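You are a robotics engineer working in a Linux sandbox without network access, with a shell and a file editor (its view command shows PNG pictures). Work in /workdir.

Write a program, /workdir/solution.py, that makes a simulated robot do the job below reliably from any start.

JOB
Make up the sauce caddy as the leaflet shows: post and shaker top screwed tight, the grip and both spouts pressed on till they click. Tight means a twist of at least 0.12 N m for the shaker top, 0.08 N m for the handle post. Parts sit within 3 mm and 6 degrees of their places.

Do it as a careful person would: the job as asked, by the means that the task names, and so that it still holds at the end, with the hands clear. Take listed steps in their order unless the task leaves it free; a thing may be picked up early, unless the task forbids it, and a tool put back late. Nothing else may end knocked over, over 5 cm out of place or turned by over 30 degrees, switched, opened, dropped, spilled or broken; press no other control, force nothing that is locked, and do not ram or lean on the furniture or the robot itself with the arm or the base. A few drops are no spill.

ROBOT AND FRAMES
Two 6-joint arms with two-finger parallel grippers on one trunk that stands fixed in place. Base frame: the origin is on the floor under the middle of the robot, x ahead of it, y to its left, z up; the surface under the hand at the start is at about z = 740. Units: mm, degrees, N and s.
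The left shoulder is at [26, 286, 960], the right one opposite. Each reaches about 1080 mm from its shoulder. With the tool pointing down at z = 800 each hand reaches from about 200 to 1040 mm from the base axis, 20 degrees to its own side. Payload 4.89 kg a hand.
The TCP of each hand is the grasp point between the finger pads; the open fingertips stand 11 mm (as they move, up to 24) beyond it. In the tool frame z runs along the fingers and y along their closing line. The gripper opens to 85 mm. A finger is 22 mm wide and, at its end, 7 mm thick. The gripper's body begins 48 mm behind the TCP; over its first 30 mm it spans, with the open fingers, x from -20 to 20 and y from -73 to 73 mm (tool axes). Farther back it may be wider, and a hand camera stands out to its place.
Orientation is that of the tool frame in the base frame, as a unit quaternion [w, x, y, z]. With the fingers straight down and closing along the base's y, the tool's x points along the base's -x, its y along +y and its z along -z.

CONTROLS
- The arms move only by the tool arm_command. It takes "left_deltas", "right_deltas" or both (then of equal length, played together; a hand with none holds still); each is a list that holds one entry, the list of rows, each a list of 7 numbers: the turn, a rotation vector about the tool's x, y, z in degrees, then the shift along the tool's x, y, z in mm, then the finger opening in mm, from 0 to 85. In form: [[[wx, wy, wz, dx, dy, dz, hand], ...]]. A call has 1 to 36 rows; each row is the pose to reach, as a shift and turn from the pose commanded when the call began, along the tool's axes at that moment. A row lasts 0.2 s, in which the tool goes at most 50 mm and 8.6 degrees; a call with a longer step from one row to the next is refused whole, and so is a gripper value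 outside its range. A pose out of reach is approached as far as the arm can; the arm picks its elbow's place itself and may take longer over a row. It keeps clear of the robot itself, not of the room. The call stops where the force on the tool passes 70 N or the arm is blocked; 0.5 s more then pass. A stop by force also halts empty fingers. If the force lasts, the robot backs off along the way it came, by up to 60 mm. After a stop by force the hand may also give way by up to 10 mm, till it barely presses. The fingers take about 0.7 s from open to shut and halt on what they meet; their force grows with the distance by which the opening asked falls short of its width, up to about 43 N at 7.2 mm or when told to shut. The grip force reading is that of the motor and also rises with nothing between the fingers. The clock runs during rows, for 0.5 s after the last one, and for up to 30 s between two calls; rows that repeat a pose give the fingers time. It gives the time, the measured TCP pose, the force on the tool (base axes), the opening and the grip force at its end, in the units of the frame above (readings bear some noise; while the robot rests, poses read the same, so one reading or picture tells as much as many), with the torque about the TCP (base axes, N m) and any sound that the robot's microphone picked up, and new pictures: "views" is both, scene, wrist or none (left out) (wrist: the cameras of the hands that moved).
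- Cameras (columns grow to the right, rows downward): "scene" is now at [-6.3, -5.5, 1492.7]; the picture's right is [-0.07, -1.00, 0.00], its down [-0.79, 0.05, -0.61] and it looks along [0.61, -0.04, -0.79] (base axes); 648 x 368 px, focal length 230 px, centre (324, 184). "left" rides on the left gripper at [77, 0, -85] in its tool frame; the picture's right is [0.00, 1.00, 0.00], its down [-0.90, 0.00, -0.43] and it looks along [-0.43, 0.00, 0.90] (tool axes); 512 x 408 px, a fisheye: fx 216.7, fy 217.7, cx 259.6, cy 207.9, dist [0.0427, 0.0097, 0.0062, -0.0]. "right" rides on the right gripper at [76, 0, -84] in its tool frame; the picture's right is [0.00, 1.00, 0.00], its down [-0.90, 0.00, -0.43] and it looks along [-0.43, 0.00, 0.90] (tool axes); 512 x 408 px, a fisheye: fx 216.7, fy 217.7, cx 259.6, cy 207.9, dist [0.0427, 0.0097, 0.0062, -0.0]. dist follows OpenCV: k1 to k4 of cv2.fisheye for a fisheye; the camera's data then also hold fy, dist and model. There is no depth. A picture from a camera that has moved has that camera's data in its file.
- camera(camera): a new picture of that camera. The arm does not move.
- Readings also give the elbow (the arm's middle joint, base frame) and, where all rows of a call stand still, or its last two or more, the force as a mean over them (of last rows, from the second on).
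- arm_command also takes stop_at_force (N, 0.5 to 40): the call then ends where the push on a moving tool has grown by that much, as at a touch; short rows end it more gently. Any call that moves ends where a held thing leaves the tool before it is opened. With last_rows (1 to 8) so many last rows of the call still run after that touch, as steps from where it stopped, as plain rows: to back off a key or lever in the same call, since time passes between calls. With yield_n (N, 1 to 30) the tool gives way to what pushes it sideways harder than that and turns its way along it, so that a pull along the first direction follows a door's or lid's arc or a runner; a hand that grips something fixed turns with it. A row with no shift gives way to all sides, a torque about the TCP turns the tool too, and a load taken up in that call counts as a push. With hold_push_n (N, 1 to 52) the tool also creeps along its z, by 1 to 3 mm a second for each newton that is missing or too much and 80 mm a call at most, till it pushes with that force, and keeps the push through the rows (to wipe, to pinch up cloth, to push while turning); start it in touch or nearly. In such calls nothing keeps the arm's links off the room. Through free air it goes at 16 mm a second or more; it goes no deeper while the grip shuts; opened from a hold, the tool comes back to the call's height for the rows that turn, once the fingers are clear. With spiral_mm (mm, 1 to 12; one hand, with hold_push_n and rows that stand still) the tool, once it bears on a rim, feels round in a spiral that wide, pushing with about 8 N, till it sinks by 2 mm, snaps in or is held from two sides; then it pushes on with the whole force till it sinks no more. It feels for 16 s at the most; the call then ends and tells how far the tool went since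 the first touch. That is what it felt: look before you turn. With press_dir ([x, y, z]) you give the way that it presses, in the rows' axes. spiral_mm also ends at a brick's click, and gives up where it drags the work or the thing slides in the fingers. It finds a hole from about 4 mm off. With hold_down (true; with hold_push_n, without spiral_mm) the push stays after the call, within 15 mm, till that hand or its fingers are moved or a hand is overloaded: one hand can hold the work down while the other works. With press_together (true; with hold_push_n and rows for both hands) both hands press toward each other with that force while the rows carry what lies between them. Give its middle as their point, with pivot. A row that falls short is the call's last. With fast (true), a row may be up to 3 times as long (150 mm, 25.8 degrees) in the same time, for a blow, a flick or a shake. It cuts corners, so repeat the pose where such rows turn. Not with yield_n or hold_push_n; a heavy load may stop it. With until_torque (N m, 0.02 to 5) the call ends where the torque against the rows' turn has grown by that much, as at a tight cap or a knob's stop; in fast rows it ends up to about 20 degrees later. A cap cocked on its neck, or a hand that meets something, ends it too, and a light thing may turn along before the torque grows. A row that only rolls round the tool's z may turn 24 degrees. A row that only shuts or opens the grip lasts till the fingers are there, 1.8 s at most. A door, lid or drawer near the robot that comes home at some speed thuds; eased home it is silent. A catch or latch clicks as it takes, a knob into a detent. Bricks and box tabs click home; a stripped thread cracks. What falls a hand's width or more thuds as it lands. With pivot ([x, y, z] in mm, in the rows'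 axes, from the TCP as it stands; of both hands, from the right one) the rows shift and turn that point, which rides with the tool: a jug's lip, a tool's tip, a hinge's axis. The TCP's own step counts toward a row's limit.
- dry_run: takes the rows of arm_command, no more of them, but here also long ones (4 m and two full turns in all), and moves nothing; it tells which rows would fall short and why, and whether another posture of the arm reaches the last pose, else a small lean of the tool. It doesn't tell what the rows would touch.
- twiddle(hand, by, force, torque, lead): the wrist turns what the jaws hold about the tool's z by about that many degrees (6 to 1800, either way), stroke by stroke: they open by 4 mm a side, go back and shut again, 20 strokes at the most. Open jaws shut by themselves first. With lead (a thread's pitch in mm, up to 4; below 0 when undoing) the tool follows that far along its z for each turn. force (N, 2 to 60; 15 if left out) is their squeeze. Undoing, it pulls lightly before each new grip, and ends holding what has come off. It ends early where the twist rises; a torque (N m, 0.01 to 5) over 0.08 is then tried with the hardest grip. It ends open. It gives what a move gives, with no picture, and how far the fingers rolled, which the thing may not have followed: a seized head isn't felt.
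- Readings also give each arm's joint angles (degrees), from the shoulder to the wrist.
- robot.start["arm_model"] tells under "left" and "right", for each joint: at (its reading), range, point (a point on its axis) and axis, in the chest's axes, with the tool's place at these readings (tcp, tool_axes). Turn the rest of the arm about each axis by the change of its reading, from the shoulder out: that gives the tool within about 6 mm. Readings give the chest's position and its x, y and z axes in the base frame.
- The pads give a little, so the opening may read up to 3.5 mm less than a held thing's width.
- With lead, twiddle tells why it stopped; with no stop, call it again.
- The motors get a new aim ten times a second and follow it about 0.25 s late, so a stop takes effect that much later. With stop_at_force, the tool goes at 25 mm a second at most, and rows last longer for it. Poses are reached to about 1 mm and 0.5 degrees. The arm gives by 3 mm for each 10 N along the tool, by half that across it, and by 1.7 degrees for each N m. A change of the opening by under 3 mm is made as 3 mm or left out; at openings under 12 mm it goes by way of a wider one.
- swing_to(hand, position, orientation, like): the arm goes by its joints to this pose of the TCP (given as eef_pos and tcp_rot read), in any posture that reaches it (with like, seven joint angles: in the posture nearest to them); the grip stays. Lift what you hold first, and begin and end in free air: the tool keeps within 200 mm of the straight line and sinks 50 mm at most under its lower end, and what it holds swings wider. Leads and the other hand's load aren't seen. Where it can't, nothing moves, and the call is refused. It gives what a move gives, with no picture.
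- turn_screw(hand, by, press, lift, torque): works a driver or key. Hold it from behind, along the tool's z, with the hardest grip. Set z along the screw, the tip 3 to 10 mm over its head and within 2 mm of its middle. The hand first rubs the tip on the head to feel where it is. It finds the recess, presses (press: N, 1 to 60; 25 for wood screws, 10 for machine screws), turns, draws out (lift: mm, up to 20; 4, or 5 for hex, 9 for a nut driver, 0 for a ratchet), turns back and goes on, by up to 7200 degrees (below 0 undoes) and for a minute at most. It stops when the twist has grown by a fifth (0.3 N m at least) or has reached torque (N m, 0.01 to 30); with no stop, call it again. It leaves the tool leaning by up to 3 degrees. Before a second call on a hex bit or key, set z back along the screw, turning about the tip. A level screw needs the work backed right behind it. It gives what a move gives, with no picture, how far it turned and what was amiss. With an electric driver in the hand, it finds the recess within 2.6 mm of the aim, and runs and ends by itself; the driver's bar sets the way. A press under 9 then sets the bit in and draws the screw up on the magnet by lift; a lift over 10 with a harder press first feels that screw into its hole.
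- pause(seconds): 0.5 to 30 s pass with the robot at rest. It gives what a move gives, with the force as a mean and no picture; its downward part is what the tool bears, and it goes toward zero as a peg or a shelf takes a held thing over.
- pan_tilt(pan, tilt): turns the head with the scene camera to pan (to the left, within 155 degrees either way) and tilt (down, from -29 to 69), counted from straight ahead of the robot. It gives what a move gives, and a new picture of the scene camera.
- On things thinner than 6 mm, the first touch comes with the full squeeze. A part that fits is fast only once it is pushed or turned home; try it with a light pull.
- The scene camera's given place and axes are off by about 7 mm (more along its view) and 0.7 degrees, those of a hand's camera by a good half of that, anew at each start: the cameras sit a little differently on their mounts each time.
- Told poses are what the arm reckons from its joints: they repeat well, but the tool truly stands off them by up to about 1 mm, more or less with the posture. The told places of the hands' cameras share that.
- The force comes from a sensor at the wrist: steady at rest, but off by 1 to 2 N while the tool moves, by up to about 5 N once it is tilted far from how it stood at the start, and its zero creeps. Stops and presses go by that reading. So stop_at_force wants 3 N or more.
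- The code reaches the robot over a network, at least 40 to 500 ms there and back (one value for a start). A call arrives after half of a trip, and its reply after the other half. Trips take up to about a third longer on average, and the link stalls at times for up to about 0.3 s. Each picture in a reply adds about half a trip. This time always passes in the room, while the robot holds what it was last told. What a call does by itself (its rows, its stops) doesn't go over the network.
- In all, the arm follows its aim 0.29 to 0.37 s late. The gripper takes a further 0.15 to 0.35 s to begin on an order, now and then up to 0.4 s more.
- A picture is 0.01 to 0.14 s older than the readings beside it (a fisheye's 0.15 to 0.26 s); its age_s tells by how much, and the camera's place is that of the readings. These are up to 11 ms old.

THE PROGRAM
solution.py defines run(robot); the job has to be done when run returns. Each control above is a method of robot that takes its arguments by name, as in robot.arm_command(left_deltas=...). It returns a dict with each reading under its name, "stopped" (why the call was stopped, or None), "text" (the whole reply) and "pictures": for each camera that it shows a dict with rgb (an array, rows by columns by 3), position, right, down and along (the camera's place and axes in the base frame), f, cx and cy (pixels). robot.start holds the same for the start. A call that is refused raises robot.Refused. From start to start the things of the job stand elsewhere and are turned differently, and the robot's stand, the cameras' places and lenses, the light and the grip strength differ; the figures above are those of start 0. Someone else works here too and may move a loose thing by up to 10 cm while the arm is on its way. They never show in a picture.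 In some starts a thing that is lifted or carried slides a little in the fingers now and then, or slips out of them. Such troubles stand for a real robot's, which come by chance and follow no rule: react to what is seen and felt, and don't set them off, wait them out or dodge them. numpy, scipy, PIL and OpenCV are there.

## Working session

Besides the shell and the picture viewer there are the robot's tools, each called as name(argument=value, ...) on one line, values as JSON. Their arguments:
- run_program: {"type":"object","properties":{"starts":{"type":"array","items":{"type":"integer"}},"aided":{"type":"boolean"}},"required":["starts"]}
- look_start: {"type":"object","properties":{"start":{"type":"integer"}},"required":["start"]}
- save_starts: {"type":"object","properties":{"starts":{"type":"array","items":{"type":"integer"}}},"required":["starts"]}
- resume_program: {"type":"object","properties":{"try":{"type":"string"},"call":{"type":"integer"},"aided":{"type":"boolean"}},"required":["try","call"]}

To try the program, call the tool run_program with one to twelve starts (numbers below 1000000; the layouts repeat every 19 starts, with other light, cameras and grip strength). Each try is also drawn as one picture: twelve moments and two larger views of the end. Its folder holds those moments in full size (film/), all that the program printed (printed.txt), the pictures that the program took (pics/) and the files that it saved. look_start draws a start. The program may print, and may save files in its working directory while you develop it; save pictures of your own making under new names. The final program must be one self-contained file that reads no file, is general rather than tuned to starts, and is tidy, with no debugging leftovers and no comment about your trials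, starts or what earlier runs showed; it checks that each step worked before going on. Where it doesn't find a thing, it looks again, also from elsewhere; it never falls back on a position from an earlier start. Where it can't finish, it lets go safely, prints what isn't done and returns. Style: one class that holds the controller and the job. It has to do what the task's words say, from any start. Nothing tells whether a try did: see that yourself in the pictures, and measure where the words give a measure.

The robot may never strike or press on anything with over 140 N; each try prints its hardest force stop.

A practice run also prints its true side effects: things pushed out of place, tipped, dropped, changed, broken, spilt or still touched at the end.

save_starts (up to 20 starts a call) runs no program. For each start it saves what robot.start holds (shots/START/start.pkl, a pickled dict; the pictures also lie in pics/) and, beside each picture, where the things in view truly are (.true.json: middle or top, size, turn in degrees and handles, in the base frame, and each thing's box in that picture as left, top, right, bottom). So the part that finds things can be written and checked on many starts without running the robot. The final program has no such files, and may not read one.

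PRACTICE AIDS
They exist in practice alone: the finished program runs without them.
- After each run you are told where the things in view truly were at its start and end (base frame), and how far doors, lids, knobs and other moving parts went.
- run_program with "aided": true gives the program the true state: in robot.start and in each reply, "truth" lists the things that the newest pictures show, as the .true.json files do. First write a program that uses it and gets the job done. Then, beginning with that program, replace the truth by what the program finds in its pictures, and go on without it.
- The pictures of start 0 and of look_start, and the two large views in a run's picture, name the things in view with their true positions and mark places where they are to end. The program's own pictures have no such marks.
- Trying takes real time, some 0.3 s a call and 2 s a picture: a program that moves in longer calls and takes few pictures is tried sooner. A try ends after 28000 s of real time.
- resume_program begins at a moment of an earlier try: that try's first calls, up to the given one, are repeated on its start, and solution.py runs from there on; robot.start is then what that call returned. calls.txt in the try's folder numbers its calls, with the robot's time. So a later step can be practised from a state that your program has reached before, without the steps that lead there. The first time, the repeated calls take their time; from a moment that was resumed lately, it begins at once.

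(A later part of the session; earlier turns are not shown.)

```bash
cd /workdir && ls && ls src dev runs | head -150 && wc -l src/*.py
```

```text
dev
pics
runs
shots
solution.py
src
start0
dev:
base.py
calib0.py
col.pkl
core0.py
core1.py
data.py
dbg1.py
e1.py
e10.py
e11.py
e12.py
e13.py
e2.py
e3.py
e4.py
e5.py
e6.py
e7.py
e8.py
e9.py
e_peck.py
fitcaddy.py
m0.pkl
mounts.pkl
prof.py
sheet.py
t_calib.py
t_col.py
t_plan.py
t_plan2.py
t_probe.py
t_route.py
tight.py
viz.py

runs:
002_start17
003_start0
004_start0
005_start0
006_start0
007_start0
008_start0
009_start0
010_start0
011_start0
012_start0
013_start0
014_start0
015_start0
016_start0
017_start0
018_start0
019_start0
020_start0
021_start0
022_start0
022_start1
023_start1
023_start2
023_start3
023_start4
023_start5
023_start6
024_start4
025_start4
026_start4
027_start10
027_start11
027_start12
027_start13
027_start14
027_start15
027_start16
027_start17
027_start18
027_start7
027_start8
027_start9

src:
a_geometry.py
b_vision.py
c_motion.py
e_steps.py
x_aid.py
  238 src/a_geometry.py
  135 src/b_vision.py
  248 src/c_motion.py
  214 src/e_steps.py
   81 src/x_aid.py
  916 total
```

```bash
cd /workdir && cat src/a_geometry.py src/b_vision.py
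```

```text
"""Make up the sauce caddy as its leaflet shows.

Units are mm, degrees, N and N m, in the base frame.  A tool pose is [x, y, z, yaw, lean]: the TCP, the heading of the
tool, and how far the fingers are swung from straight down towards that heading.  A part's place is (origin, axis): the
middle of its underside and the direction from there to its top.
"""
from contextlib import suppress
from functools import lru_cache
from types import SimpleNamespace

import cv2
import numpy as np
from scipy.ndimage import gaussian_filter, gaussian_filter1d, map_coordinates
from scipy.optimize import least_squares
from scipy.spatial.transform import Rotation

TABLE = 740.0
DECK = TABLE + 30.0
CADDY_HALF = (105.0, 64.0)
HANDS = ("left", "right")
SIDE = {"left": 1, "right": -1}
Z = np.array([0.0, 0.0, 1.0])
UP = np.array([0.0, 0.0, 1.0, 0.0, 0.0])
ARM_GIVE = 0.41  # mm by which the commanded pose runs ahead of the tool for each N of push


def part(label, seat, home, entry, play, hold, width, outline, host=None):
    """Describe a part.

    seat: its place in the caddy's own axes; home: the height of its underside over the table once fitted; entry: how
    far it sinks from the first possible touch; play: how far off centre it still goes in; hold, width: the height of
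    the fingertips on it and its width there; outline: (radius, height, colour of the stretch that ends there), from
    the underside up; host: the part it goes on.
    """
    profile = np.array([point[:2] for point in outline], float)
    return SimpleNamespace(label=label, seat=seat, home=home, entry=entry, play=play, hold=hold, width=width,
                           host=host, profile=profile, colours=[point[2] for point in outline], height=profile[-1, 1])


def spout_outline(colour):
    return [(14, 0, colour), (14, 15, colour), (4.5, 19, colour), (2.3, 33, colour)]


# In the leaflet's order.
PARTS = {
    "post": part("handle post", (0, 30), 30, 12, 0.8, 110, 13,
                 [(16, 0, "steel"), (16, 16, "steel"), (7, 16, "steel"), (7, 136, "steel"), (4, 136, "steel"),
                  (4, 146, "steel")]),
    "grip": part("handle grip", (0, 30), 165, 11.2, 0.4, 9, 33.5,
                 [(11, 0, "black"), (11, 13, "black"), (17, 16, "black"), (17, 23, "black"), (14, 26, "black")], "post"),
    "soy": part("soy bottle", (-68, 30), 10, 20, 1.5, 99.5, 18,
                [(21, 0, "black"), (23, 2, "black"), (23, 24, "black"), (23, 48, "red"), (19.5, 72, "black"),
                 (12.5, 98, "black"), (9, 98, "black"), (9, 108, "black")]),
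    "vinegar": part("vinegar bottle", (68, 30), 10, 20, 1.5, 109.5, 18,
                    [(19, 0, "brown"), (21, 2, "brown"), (21, 22, "brown"), (21, 83, "yellow"), (17.5, 96, "brown"),
                     (12, 108, "brown"), (9, 108, "brown"), (9, 118, "brown")]),
    "red": part("red spout", (-68, 30), 108, 9.5, 0.6, 3, 28, spout_outline("red"), "soy"),
    "yellow": part("yellow spout", (68, 30), 118, 9.5, 0.6, 3, 28, spout_outline("yellow"), "vinegar"),
    "pot": part("chilli pot", (-68, -30), 10, 20, 1.5, 32, 48,
                [(22, 0, "white"), (24, 2, "white"), (24, 52, "white"), (20, 52, "white")]),
    "shaker": part("pepper shaker", (0, -30), 10, 20, 1.5, 42, 36,
                   [(16.5, 0, "pepper"), (18, 2, "pepper"), (18, 27, "pepper"), (18, 45, "black"), (18, 61, "pepper"),
                    (16, 63, "pepper"), (13.2, 63, "pepper"), (13.2, 73, "pepper")]),
    "picks": part("toothpick holder", (68, -30), 10, 20, 1.5, 42, 31,
                  [(14, 0, "green"), (15.5, 2, "green"), (15.5, 64, "green"), (12, 72, "green")]),
    "top": part("shaker top", (0, -30), 73.6, 9, 0.8, 2, 35,
                [(17.5, 0, "steel"), (17.5, 12, "steel"), (12, 16.5, "steel"), (3, 18, "steel")], "shaker"),
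    "lid": part("chilli pot lid", (-68, -30), 55, 7, 1.5, 16, 15.5,
                [(18, 0, "white"), (18, 7, "white"), (24, 7, "white"), (24, 9, "white"), (6.5, 15, "white"),
                 (7.8, 25, "blue"), (6, 28, "blue")], "pot"),
}
WELLS = {"soy": 23.75, "vinegar": 21.75, "pot": 24.75, "shaker": 18.75, "picks": 16.25}
PRESSED = ("grip", "red", "yellow")
# Length and turn of each thread, the twist to reach over that of running down, the push while running down and the push while tightening.
THREADS = {"post": SimpleNamespace(length=4.0, turn=1440, twist=0.08, push=6, final_push=6),
           "top": SimpleNamespace(length=5.4, turn=540, twist=0.10, push=10, final_push=20)}


# ---------------------------------------------------------------------------------------------------------- geometry

def heading(yaw):
    angle = np.radians(yaw)
    return np.stack([np.cos(angle), np.sin(angle), np.zeros_like(angle)], -1)


def unit(vectors):
    return vectors / (np.linalg.norm(vectors, axis=-1, keepdims=True) + 1e-9)


def axes_about(axis):
    """A rotation matrix whose third column is the given direction."""
    first = unit(np.cross([0.0, 1.0, 0.0] if abs(axis[2]) > 0.7 else Z, axis))
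    return np.stack([first, np.cross(axis, first), axis], 1)


def tool_axes(pose):
    pose = np.asarray(pose, float)
    ahead, side = heading(pose[..., 3]), heading(pose[..., 3] + 90)
    lean = np.radians(pose[..., 4])[..., None]
    along = ahead * np.sin(lean) - Z * np.cos(lean)
    return np.stack([np.cross(side, along), side, along], -1)


def tip_reach(opening):
    """How far the fingertips stand beyond the TCP."""
    return np.sqrt(57.5 ** 2 - (opening / 2 - 5.7) ** 2) - 33.2


def pose_with(local, point, yaw, lean):
    """The poses that bring a point given in the tool's axes to a point in the room."""
    yaw, lean = np.broadcast_arrays(np.asarray(yaw, float), np.asarray(lean, float))
    pose = np.concatenate([np.zeros(yaw.shape + (3,)), yaw[..., None], lean[..., None]], -1)
    pose[..., :3] = point - tool_axes(pose) @ np.asarray(local, float)
    return pose


def tip_pose(point, yaw, lean, opening):
    return pose_with([0, 0, tip_reach(opening)], point, yaw, lean)


def grasp_pose(name, origin, yaw, lean):
    """The poses that hold an upright part; a leaning fingertip keeps its lower corner off what lies beneath it."""
    spec = PARTS[name]
    corner = 11 * abs(np.sin(np.radians(lean))) if name in ("soy", "vinegar", "red", "yellow", "top", "lid") else 0
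    return tip_pose(origin + Z * (spec.hold + corner), yaw, lean, spec.width)


def interpolate(poses, step, turn):
    """Fill a list of poses with steps of at most `step` mm and `turn` degrees, leaving out the first."""
    path = [np.asarray(poses[0], float)]
    for goal in poses[1:]:
        start, change = path[-1], np.asarray(goal, float) - path[-1]
        count = max(1, int(np.ceil(max(np.linalg.norm(change[:3]) / step, np.hypot(*change[3:]) / turn))))
        path += [start + change * k / count for k in range(1, count + 1)]
    return np.array(path[1:])


def box_points(x, y, z, pitch):
    ticks = [np.linspace(low, high, int(np.ceil(abs(high - low) / pitch)) + 1) for low, high in (x, y, z)]
    points = np.stack(np.meshgrid(*ticks, indexing="ij"), -1)
    shell = np.ones(points.shape[:3], bool)
    shell[1:-1, 1:-1, 1:-1] = False
    return points[shell]


@lru_cache(maxsize=None)
def hand_points(opening):
    """Points all over the gripper and its camera, in the tool's axes."""
    half, tip = opening / 2, tip_reach(opening)
    finger = [box_points((-11, 11), (half, half + 7.5), (tip - 6, tip), 8),
              box_points((-11, 11), (half, half + 13), (tip - 38, tip - 6), 11),
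              box_points((-16, 16), (half, half + 31), (tip - 52, tip - 41), 11)]
    for share in np.linspace(0, 1, 5):
        y = (1 - share) * (half + 31) + share * (62 + 0.13 * opening)
        z = (1 - share) * (tip - 50) - share * (62 + 0.3 * opening)
        finger.append(box_points((-19, 19), (10, y), (z, z), 12))
    finger = np.vstack(finger)
    body = [39 * heading(np.arange(0, 360, 15.0)) + Z * z for z in (-100, -130, -160, -200, -250, -295)]
    plug = box_points((-55, -28), (-16, 16), (-123, -82), 11)
    camera = box_points((60, 98), (-18, 18), (-118, -80), 13)
    return np.vstack([finger, finger * [1, -1, 1], *body, plug, camera])


def radius_at(name, height):
    radii, heights = PARTS[name].profile.T
    heights = heights + 1e-6 * np.arange(len(heights))
    return np.maximum(np.interp(height - 0.01, heights, radii), np.interp(height + 0.01, heights, radii))


def solid_points(name, place):
    """Points all over a part that stands or lies at the given place."""
    heights = np.unique(np.r_[PARTS[name].profile[:, 1], np.arange(0, PARTS[name].height, 12)])
    ring = heading(np.arange(0, 360, 30.0))
    points = np.vstack([ring * radius_at(name, height) + Z * height for height in heights])
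    return place[0] + points @ axes_about(place[1]).T


def arm_posture(hand, poses):
    """For each pose, the margin in degrees to the arm's limits, and the centres of balls that cover its wrist."""
    axes, sign = tool_axes(poses), -SIDE[hand]
    shoulder = np.array([60.0, 420.0 * SIDE[hand], 960.0])
    wrist = poses[:, :3] - 242 * axes[:, :, 2]
    x, y = (wrist - shoulder)[:, :2].T
    bearing = np.degrees(np.arctan2(y, x) - sign * np.arcsin(np.minimum(134 / np.hypot(x, y), 1)))
    ahead, side = heading(bearing), heading(bearing + 90)
    link = np.cross(axes[:, :, 2], side)
    bend = np.degrees(np.arcsin(np.minimum(np.linalg.norm(link, axis=1), 1)))
    link = unit(link)
    middle = wrist - 100 * link
    span = np.hypot(np.sum((middle - shoulder) * ahead, 1), middle[:, 2] - shoulder[2])
    elbow = np.degrees(np.arccos(np.clip((span ** 2 - 425 ** 2 - 392 ** 2) / (2 * 425 * 392), -1, 1)))
    roll = -np.degrees(np.arctan2(np.sum(link * axes[:, :, 1], 1), -np.sum(link * axes[:, :, 0], 1)))
    roll += 360 * np.round((poses[:, 3] - bearing - roll) / 360)
    margin = np.min([elbow - 15, 152 - elbow, bend - 20, 168 - abs(roll)], 0)
    outer = middle - sign * 127 * side
    balls = [middle + sign * 15 * side, middle - 20 * link, (middle + wrist) / 2, (middle + outer) / 2, outer,
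             outer - sign * 20 * side]
    return margin, np.stack(balls, 1)


def caddy_point(caddy, u, v, z):
    return np.array([caddy[0], caddy[1], z]) + u * heading(caddy[2]) + v * heading(caddy[2] + 90)


def local_xy(frame, x, y):
    """Coordinates along and across the heading of a frame given as (x, y, yaw)."""
    cos, sin, _ = heading(frame[2])
    return (x - frame[0]) * cos + (y - frame[1]) * sin, (y - frame[1]) * cos - (x - frame[0]) * sin


def longest_run(flags):
    """First and last index of the longest stretch of true values, or None."""
    edges = np.flatnonzero(np.diff(np.r_[0, flags.astype(int), 0])).reshape(-1, 2)
    if not len(edges):
        return None
    first, end = edges[np.argmax(edges[:, 1] - edges[:, 0])]
    return first, end - 1


def next_probe(touches, play, sink):
    """Where a bore most likely is, given earlier touches as (x, y, height over the expected rim).

    Close to the bore a part settles a little into the chamfer, and within its play it sinks in altogether.
    """
    ticks = np.arange(-7, 7.01, 0.15)
    x, y = np.meshgrid(ticks, ticks, indexing="ij")
    touches = np.array(touches)[:, :, None, None]
    miss = np.hypot(x - touches[:, 0], y - touches[:, 1])
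    inside = 1 / (1 + np.exp(np.minimum((miss - play) / 0.1, 30)))
    doubt = np.minimum(0.003 * 1.35 ** np.arange(len(touches)), 0.5)[::-1, None, None]
    belief = 0
    for rim in np.arange(-2, 9, 0.25):
        height = touches[:, 2] - rim
        on_rim = np.exp(-0.5 * ((height + 0.75 * np.maximum(play + 1.2 - miss, 0)) / 0.3) ** 2)
        sunk = 0.4 * np.exp(-0.5 * ((height + sink) / 0.8) ** 2)
        belief += (np.exp(-0.5 * rim ** 2) + 0.02) * np.prod(inside * sunk + (1 - inside) * on_rim + doubt, 0)
    belief = gaussian_filter(belief / (1 + (x ** 2 + y ** 2) / 6) ** 3, max(play, 0.5) / 0.25)
    return np.array([x.flat[belief.argmax()], y.flat[belief.argmax()], 0])


# ------------------------------------------------------------------------------------------------------------ vision

def mounted(view, mount):
    """The view with its camera shifted and turned (mm and degrees, in its own axes) from where it is said to be."""
    position, axes = view.told
    return SimpleNamespace(**{**vars(view), "position": position + axes @ mount[:3],
                              "axes": axes @ Rotation.from_rotvec(mount[3:], degrees=True).as_matrix()})


def project(view, points):
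    """Columns and rows at which the fisheye shows the points."""
    local = (points - view.position).astype(points.dtype) @ view.axes.astype(points.dtype)
    radius = np.hypot(local[..., 0], local[..., 1]) + 1e-6
    angle = np.arctan2(radius, local[..., 2])
    k1, k2, k3, k4 = view.dist
    square = angle * angle
    scale = angle * (1 + square * (k1 + square * (k2 + square * (k3 + square * k4)))) / radius
    return local[..., :2] * scale[..., None] * view.focal + view.centre


def pixel_index(view, points):
    """Rows and columns for looking the points up; those outside the picture land on its border."""
    pixels = (project(view, points) + 0.5).astype(int)
    return np.clip(pixels[..., 1], 0, view.clear.shape[0] - 1), np.clip(pixels[..., 0], 0, view.clear.shape[1] - 1)


def silhouette(view, solids, grow=0):
    """The pixels covered by convex solids, each given as a cloud of points."""
    mask = np.zeros(view.clear.shape, np.uint8)
    for points in solids:
        pixels = project(view, points)[(points - view.position) @ view.axes[:, 2] > 0]
        if len(pixels):
            cv2.fillConvexPoly(mask, cv2.convexHull(np.round(pixels).astype(np.int32)), 1)
    return cv2.dilate(mask, np.ones((2 * grow + 1, 2 * grow + 1), np.uint8)) > 0


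def make_view(picture, mount, gripper):
    """Wrap a hand camera's picture; `clear` marks the pixels that show the room rather than the gripper's points."""
    rgb = cv2.GaussianBlur(np.asarray(picture["rgb"], np.float32), (0, 0), 0.7)
    view = mounted(SimpleNamespace(
        told=(np.array(picture["position"], float), np.array([picture[key] for key in ("right", "down", "along")], float).T),
        focal=np.float32([picture["f"], picture["fy"]]), centre=np.float32([picture["cx"], picture["cy"]]),
        dist=[float(k) for k in picture["dist"]], log=np.log(rgb + 10)), mount)
    clear = np.zeros(rgb.shape[:2], np.uint8)
    cv2.circle(clear, tuple(int(c) for c in view.centre), int(1.12 * picture["f"]), 1, -1)
    gripper = gripper[(gripper - view.position) @ view.axes[:, 2] > 15]
    sizes = 9 * picture["f"] / np.linalg.norm(gripper - view.position, axis=1)
    for (column, row), size in zip(project(view, gripper), sizes):
        cv2.circle(clear, (int(column), int(row)), int(size), 0, -1)
    clear[[0, -1]] = clear[:, [0, -1]] = 0
    view.clear = clear > 0
    return view


def caddy_edges(caddy, eye):
    """Points and outward directions along the wells' rims and round the caddy as seen from an eye; which are rims."""
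    ring, along = heading(np.arange(0, 360, 7.5)), np.linspace(-0.92, 0.92, 40)[:, None]
    points = [np.r_[PARTS[name].seat, DECK] + radius * ring for name, radius in WELLS.items()]
    normals = [ring] * len(WELLS)
    eye = np.r_[local_xy(caddy, *eye[:2]), 0]
    for side in range(4):
        out, half, length = heading(90.0 * side), CADDY_HALF[side % 2], CADDY_HALF[1 - side % 2]
        points.append(out * half + along * length * heading(90.0 * side + 90) + Z * (TABLE if out @ eye > half else DECK))
        normals.append(np.tile(out, (len(along), 1)))
    points = np.vstack(points)
    return points, np.vstack(normals), np.arange(len(points)) < len(WELLS) * len(ring)


def on_caddy(caddy, points):
    return points @ np.array([heading(caddy[2]), heading(caddy[2] + 90), Z]) + [caddy[0], caddy[1], 0]


def find_edges(view, caddy, reach, rims):
    """Look across the caddy's expected edges, up to `reach` pixels each way, for where they really are.

    Returns the edge points in the caddy's axes, the pixels and directions found for them, and how many were in sight.
    """
    points, normals, is_rim = caddy_edges(caddy, view.position)
    pixels, ahead, aside = (project(view, on_caddy(caddy, points + 0.1 * step))
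                            for step in (0, normals, np.cross(Z, normals)))
    across = unit((aside - pixels)[:, ::-1] * [1, -1])
    across *= np.sign(np.sum(across * (ahead - pixels), 1))[:, None]
    offsets = np.arange(-reach - 2, reach + 2.01, 0.25)
    where = np.moveaxis(pixels[:, None] + offsets[:, None] * across[:, None], -1, 0)[::-1]
    red, blue = (map_coordinates(view.log[..., channel], where, order=1) for channel in (0, 2))
    slope = 4 * gaussian_filter1d(np.where(is_rim[:, None], red, blue - red), 2.5, axis=1, order=1)[:, 8:-8]
    best = slope.argmax(1)
    in_sight = map_coordinates(view.clear, where, order=0).all(1) & (rims | ~is_rim)
    found = in_sight & (slope.max(1) > np.where(is_rim, 0.03, 0.08)) & (best > 0) & (best < slope.shape[1] - 1)
    return points[found], (pixels + offsets[8 + best, None] * across)[found], across[found], in_sight.sum()


def fit_caddy(views, caddy, mount, stages, calibrate=False):
    """Move the caddy, and if asked the camera's mount, till its edges lie where the pictures show them.

    Each stage is a search reach in pixels and whether the rims count.  Also returns the share of the edge points in
    sight that fit, and their number.
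    """
    values = np.r_[caddy, mount] if calibrate else np.array(caddy, float)

    def cameras(values):
        return [mounted(view, values[3:] if calibrate else mount) for view in views]

    def misses(values):
        return np.concatenate([np.sum((project(view, on_caddy(values, points)) - pixels) * across, 1)
                               for view, (points, pixels, across, _) in zip(cameras(values), edges)])

    def costs(values):
        return np.r_[misses(values), (values[:3] - caddy) / 30, values[3:] / [8, 8, 8, 0.8, 0.8, 0.8][:len(values) - 3]]

    for reach, rims in stages:
        edges = [find_edges(view, values[:3], reach, rims) for view in cameras(values)]
        values = least_squares(costs, values, loss="soft_l1", f_scale=reach / 8, max_nfev=25).x
    in_sight = sum(edge[3] for edge in edges)
    return values[:3], values[3:] if calibrate else mount, np.sum(abs(misses(values)) < 0.8) / (in_sight + 1), in_sight


@lru_cache(maxsize=None)
def surface(name, pitch):
    """Evenly spread points on a part in its own axes, with their normals, areas and colours."""
    spec = PARTS[name]
    corners = np.vstack([[0, 0], spec.profile, [0, spec.height]])
    colours = [*spec.colours, "chilli" if name == "pot" else spec.colours[-1]]
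    rings = []
    for low, high, colour in zip(corners, corners[1:], colours):
        length = np.linalg.norm(high - low)
        steps = max(1, round(length / pitch))
        for radius, height in low + (high - low) * (np.arange(steps)[:, None] + 0.5) / steps:
            count = max(3, round(2 * np.pi * radius / pitch))
            ring = heading(np.arange(count) * 360 / count + 137.5 * len(rings))
            rings.append((ring * radius + Z * height, (ring * (high - low)[1] - Z * (high - low)[0]) / length,
                          np.full(count, 2 * np.pi * radius * length / steps / count), np.full(count, colour)))
    return [np.concatenate(column) for column in zip(*rings)]
```

```bash
cd /workdir && cat src/c_motion.py
```

```text
class SauceCaddyJob:
    """Drives the two arms and makes up the caddy.  A step that goes wrong raises RuntimeError and is tried again."""

    def __init__(self, robot):
        self.robot = robot
        self.reading = robot.start
        self.heard = []
        self.opening = {hand: min(85.0, robot.start[hand + "_gripper_width"]) for hand in HANDS}
        self.mount = {hand: np.zeros(6) for hand in HANDS}
        self.table = None      # near, far, right and left edge
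        self.leaflet = None    # middle of its front foot and the heading into it
        self.caddy = None      # x, y, yaw
        self.places = {}       # every part that is not in a hand
        self.held = None
        self.done = []

    # ------------------------------------------------------------------------------------------------------- moving

    def frame(self, hand):
        w, x, y, z = self.reading[hand + "_tcp_rot"]
        return np.array(self.reading[hand + "_eef_pos"], float), Rotation.from_quat([x, y, z, w]).as_matrix()

    def pose(self, hand):
        position, axes = self.frame(hand)
        yaw = np.degrees(np.arctan2(-axes[0, 1], axes[1, 1]))
        joints = self.reading[hand + "_joint angles"]
        yaw += 360 * np.round((SIDE[hand] * (joints[6] - joints[0]) - yaw) / 360)
        return np.r_[position, yaw, np.degrees(np.arctan2(axes[:, 2] @ heading(yaw), -axes[2, 2]))]

    def command(self, hand, rows, **options):
        """Play rows of turn and shift.  Any stop but an awaited touch is a setback."""
        rows = [[*map(float, row), float(self.opening[hand])] for row in rows]
        self.reading = self.robot.arm_command(**{hand + "_deltas": [rows]}, **options)
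        if self.reading.get("heard"):
            self.heard.append(str(self.reading["heard"]))
        stop = self.reading["stopped"]
        if stop and "left the tool" in stop:
            lost, self.held = self.held, None
            stop = lost and "the %s slipped out of the fingers" % PARTS[lost.name].label
        if stop and "as much as was asked" not in stop and not ("spiral_mm" in options and self.held):
            raise RuntimeError(stop)
        return bool(stop)

    def move(self, hand, *poses, step=45, **options):
        """Go through the poses in straight lines; tell whether a touch ended the move."""
        path = interpolate([self.pose(hand), *poses], step, 8)
        while len(path):
            count = 20 if np.ptp(path[:36, 3]) + np.ptp(path[:36, 4]) > 160 else 36
            leg, path = path[:count], path[count:]
            position, axes = self.frame(hand)
            turns = Rotation.from_matrix(axes.T @ tool_axes(leg)).as_rotvec(degrees=True)
            if self.command(hand, np.c_[turns, (leg[:, :3] - position) @ axes], **options):
                return True
        return False

    def feel(self, hand, pose, force=4, step=3):
        return self.move(hand, pose, step=step, stop_at_force=force)

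    def rise(self, hand, height):
        self.move(hand, self.pose(hand) + UP * height, step=15)

    def fingers(self, hand, opening):
        self.opening[hand] = min(opening, 85)
        self.command(hand, [np.zeros(6)])
        return self.reading[hand + "_gripper_width"]

    def push(self, hand, force, turn=0.0, **options):
        """Push straight down, while turning the fingertips clockwise about the vertical."""
        down = self.frame(hand)[1].T @ -Z
        angles = np.linspace(0, turn, int(np.ceil(turn / 8)) + 1)[1:] if turn else np.zeros(6)
        if turn:
            options["pivot"] = [0.0, 0.0, float(tip_reach(self.reading[hand + "_gripper_width"]))]
        self.command(hand, [[*down * angle, 0, 0, 0] for angle in angles], hold_push_n=force,
                     press_dir=down.tolist(), **options)

    def ease(self, hand):
        """Take the push off the tool."""
        lift = ARM_GIVE * max(self.reading[hand + "_contact_force"][2], 0) * (self.frame(hand)[1].T @ Z)
        self.command(hand, [[0, 0, 0, *lift * share] for share in (0.5, 1)])

    def twist(self, hand):
        """The torque about the vertical through the fingertips."""
        lever = self.frame(hand)[1][:, 2] * tip_reach(self.reading[hand + "_gripper_width"]) / 1000
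        return self.reading[hand + "_ft_torque"][2] - np.cross(lever, self.reading[hand + "_contact_force"])[2]

    # ----------------------------------------------------------------------------------------------------- planning

    def home(self, name):
        return caddy_point(self.caddy, *PARTS[name].seat, TABLE + PARTS[name].home)

    def pillars(self, skip):
        """The parts and the stud as upright cylinders: x, y, radius, top."""
        pillars = [[*self.home("post")[:2], 3, DECK + 12]] if "post" not in skip else []
        for name, (origin, axis) in self.places.items():
            if name in skip:
                continue
            profile = PARTS[name].profile
            if axis[2] > 0.9:
                pillars += [[*origin[:2], max(low[0], high[0]), origin[2] + high[1]]
                            for low, high in zip(profile, profile[1:]) if high[1] > low[1]]
            else:
                for height in np.arange(3, PARTS[name].height, 8):
                    centre, radius = origin + axis * height, radius_at(name, height)
                    pillars.append([*centre[:2], radius + 1, centre[2] + radius])
        return pillars

    def room_gap(self, points, skip):
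        """How far each point stays from the wall, the leaflet, the caddy and the parts."""
        x, y, z = np.moveaxis(points, -1, 0)
        behind, across = local_xy(self.leaflet, x, y)
        to_leaflet = np.maximum(np.maximum(0.259 * (z - TABLE) - 0.966 * behind, abs(across) - 210), z - TABLE - 290)
        u, v = local_xy(self.caddy, x, y)
        to_caddy = np.maximum(np.maximum(abs(u) - CADDY_HALF[0], abs(v) - CADDY_HALF[1]), z - DECK)
        to_next_table = np.maximum(y - self.table[2] + 70, z - TABLE - 110)
        gap = np.minimum(np.minimum(self.table[1] - x, to_leaflet), np.minimum(to_caddy, to_next_table))
        low, high = points.reshape(-1, 3).min(0) - 30, points.reshape(-1, 3).max(0) + 30
        for px, py, radius, top in self.pillars(skip):
            if top > low[2] and low[0] - radius < px < high[0] + radius and low[1] - radius < py < high[1] + radius:
                gap = np.minimum(gap, np.maximum(np.hypot(x - px, y - py) - radius, z - top))
        return gap

    def clearance(self, hand, poses, opening, skip=(), load=None):
        """The free space round the hand at each pose, up to 30 mm; far below zero where the arm cannot go."""
        poses = np.atleast_2d(poses)
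        local = hand_points(round(opening))
        body = local[:, 2] < -30
        if load is not None:
            local, body = np.vstack([local, load]), np.r_[body, np.ones(len(load), bool)]
        points = (local @ np.swapaxes(tool_axes(poses), 1, 2) + poses[:, None, :3]).astype(np.float32)
        margin, balls = arm_posture(hand, poses)
        gap = np.minimum(self.room_gap(points, skip).min(1), points[:, body, 2].min(1) - TABLE)
        gap = np.minimum(gap, np.minimum(self.room_gap(balls, skip), balls[..., 2] - TABLE).min(1) - 48)
        return np.where(margin > 0, np.minimum(gap, 30), margin - 100)

    def merit(self, hand, poses, opening, skip, approach=30):
        """How good each pose is to come down to: roomy, well within reach and with little turn of the wrist."""
        gap = np.minimum(self.clearance(hand, poses, opening, skip),
                         self.clearance(hand, poses + UP * approach, opening, skip))
        reach = np.minimum(arm_posture(hand, poses)[0], arm_posture(hand, poses + UP * 130)[0])
        reach = np.minimum(reach, 25) / 5 - 10 * (reach < 0)
        return np.minimum(gap, 12) + 3 * np.minimum(gap - 3, 0) + reach - abs(poses[:, 3]) / 100

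    def route(self, hand, start, goal):
        """Up, across and down with room all the way; if the arm allows, above anything that stands on the table."""
        opening, load, high = self.opening[hand], None, TABLE + 160
        if self.held and self.held.hand == hand:
            opening, load = PARTS[self.held.name].width, solid_points(self.held.name, self.held.place)
            high += max(load[:, 2].max() - 20, 0)
        low = min(start[2], goal[2])
        first = max(low, high) if np.linalg.norm((goal - start)[:2]) > 30 else low
        best_gap, best = -np.inf, None
        for height in np.r_[np.arange(first, 1141, 20), np.arange(first - 20, low - 20, -20)]:
            for back in (0, 70, 140):
                corners = np.array([start, start, goal, goal])
                corners[:, 2] = np.maximum(corners[:, 2], height)
                corners[1:3, 0] = np.minimum(corners[1:3, 0], max(start[0], goal[0]) - back)
                corners = corners if back else corners[[0, 3]]
                gap = self.clearance(hand, np.vstack([corners[0], interpolate(corners, 15, 8)]), opening, load=load).min()
                if gap > best_gap + 1:
                    best_gap, best = gap, [*corners, goal]
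                if gap >= 18:
                    return [*corners, goal]
        if best_gap < 0:
            raise RuntimeError("no free way for the %s hand" % hand)
        return best

    def travel(self, hand, goal):
        """Bring a hand over to a pose, with the other one out of its way."""
        self.park(HANDS[hand == "left"])
        self.move(hand, *self.route(hand, self.pose(hand), np.asarray(goal, float)))

    def park(self, hand):
        goal = np.array([400, 500 * SIDE[hand], 1020, 0, 0.0])
        if np.linalg.norm(self.pose(hand) - goal) > 20:
            self.move(hand, *self.route(hand, self.pose(hand), goal))

    def plan_carry(self, name, origin, target):
        """Choose the hand, the lean and the two headings for taking an upright part to a target."""
        spec, yaws = PARTS[name], np.arange(-195, 196, 15.0)
        best = SimpleNamespace(merit=-np.inf)
        for lean in (0, 12, -12, 24, -24, -36, -48):
            for hand in HANDS:
                picks, puts = grasp_pose(name, origin, yaws, lean), grasp_pose(name, target, yaws, lean)
                at_pick = self.merit(hand, picks, spec.width + 18, (name,))
                at_put = self.merit(hand, puts, spec.width + 12, (name, spec.host))
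                merit = at_pick.max() + at_put.max() - abs(lean) / 4
                if merit > best.merit:
                    best = SimpleNamespace(merit=merit, hand=hand, lean=lean, pick_yaw=yaws[at_pick.argmax()],
                                           put_yaw=yaws[at_put.argmax()])
            if best.merit > 28:
                break
        if best.merit < -20:
            raise RuntimeError("no room to take hold of the " + spec.label)
        return best

    def plan_stand(self, name):
        """Choose how to take a lying part between the fingers and swing it upright onto a free spot."""
        origin, axis = self.places[name]
        azimuth, elevation = np.degrees(np.arctan2(axis[1], axis[0])), np.degrees(np.arcsin(axis[2]))
        picks = []
        for way, leans in ((1, (-45, -35, -25, -15, 0)), (-1, (45, 35, 25, 15, 0))):
            for yaw in azimuth + 90 - 90 * way + np.array([-360, 0, 360]):
                for lean in leans:
                    for station in (40, 50, 60, 72, 85, 100):
                        low = origin + axis * station
                        low[2] = TABLE + 1.5 + 11 * abs(np.sin(np.radians(lean)))
                        picks.append([*tip_pose(low, yaw, lean, 14), way, station])
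        picks = np.array(picks)
        yaws, best = np.arange(-160, 161, 20.0), SimpleNamespace(merit=-np.inf)
        spots = [caddy_point(self.caddy, u, 6, DECK) for u in (-31, 31)]
        for hand in HANDS:
            at_pick = self.merit(hand, picks[:, :5], 34, (name,)) - abs(picks[:, 6] - 50) / 4
            for index in np.argsort(-at_pick)[:30]:
                if at_pick[index] + 17 < best.merit:
                    break
                pick, way = picks[index, :5], picks[index, 5]
                foot = tool_axes(pick).T @ (origin - pick[:3])
                for spot in spots:
                    puts = pose_with(foot, spot, yaws, pick[4] + way * (90 - elevation))
                    at_put = self.merit(hand, puts, 34, (name,))
                    if at_pick[index] + at_put.max() > best.merit:
                        best = SimpleNamespace(merit=at_pick[index] + at_put.max(), hand=hand, pick=pick, spot=spot,
                                               put=puts[at_put.argmax()], station=picks[index, 6])
        if best.merit < -20:
            raise RuntimeError("no room to stand up the " + PARTS[name].label)
        return best

    def plan_strokes(self, name, origin, first_hand):
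        """Choose the hand, the lean and the widest sweep of headings for screwing a part."""
        spec, yaws = PARTS[name], np.arange(-210, 211, 5.0)
        best = SimpleNamespace(merit=-np.inf)
        for lean in (0, 10, -10, 20, -20, 28, -28):
            for hand in HANDS:
                poses = grasp_pose(name, origin, yaws, lean)
                gap = self.clearance(hand, poses, spec.width + 10, (name, spec.host))
                for need in (10, 6, 3):
                    run = longest_run((gap > need) & (arm_posture(hand, poses)[0] > 4))
                    if run is None or run[0] == run[1]:
                        continue
                    middle, sweep = yaws[list(run)].mean(), min(yaws[run[1]] - yaws[run[0]], 180)
                    merit = min(sweep, 100) * (need + 2) / 12 - abs(lean) / 2 + 25 * (hand == first_hand)
                    if merit > best.merit:
                        best = SimpleNamespace(merit=merit, hand=hand, lean=lean, first=middle + sweep / 2, sweep=sweep)
        if best.merit == -np.inf:
            raise RuntimeError("no room to turn the " + spec.label)
        return best
```

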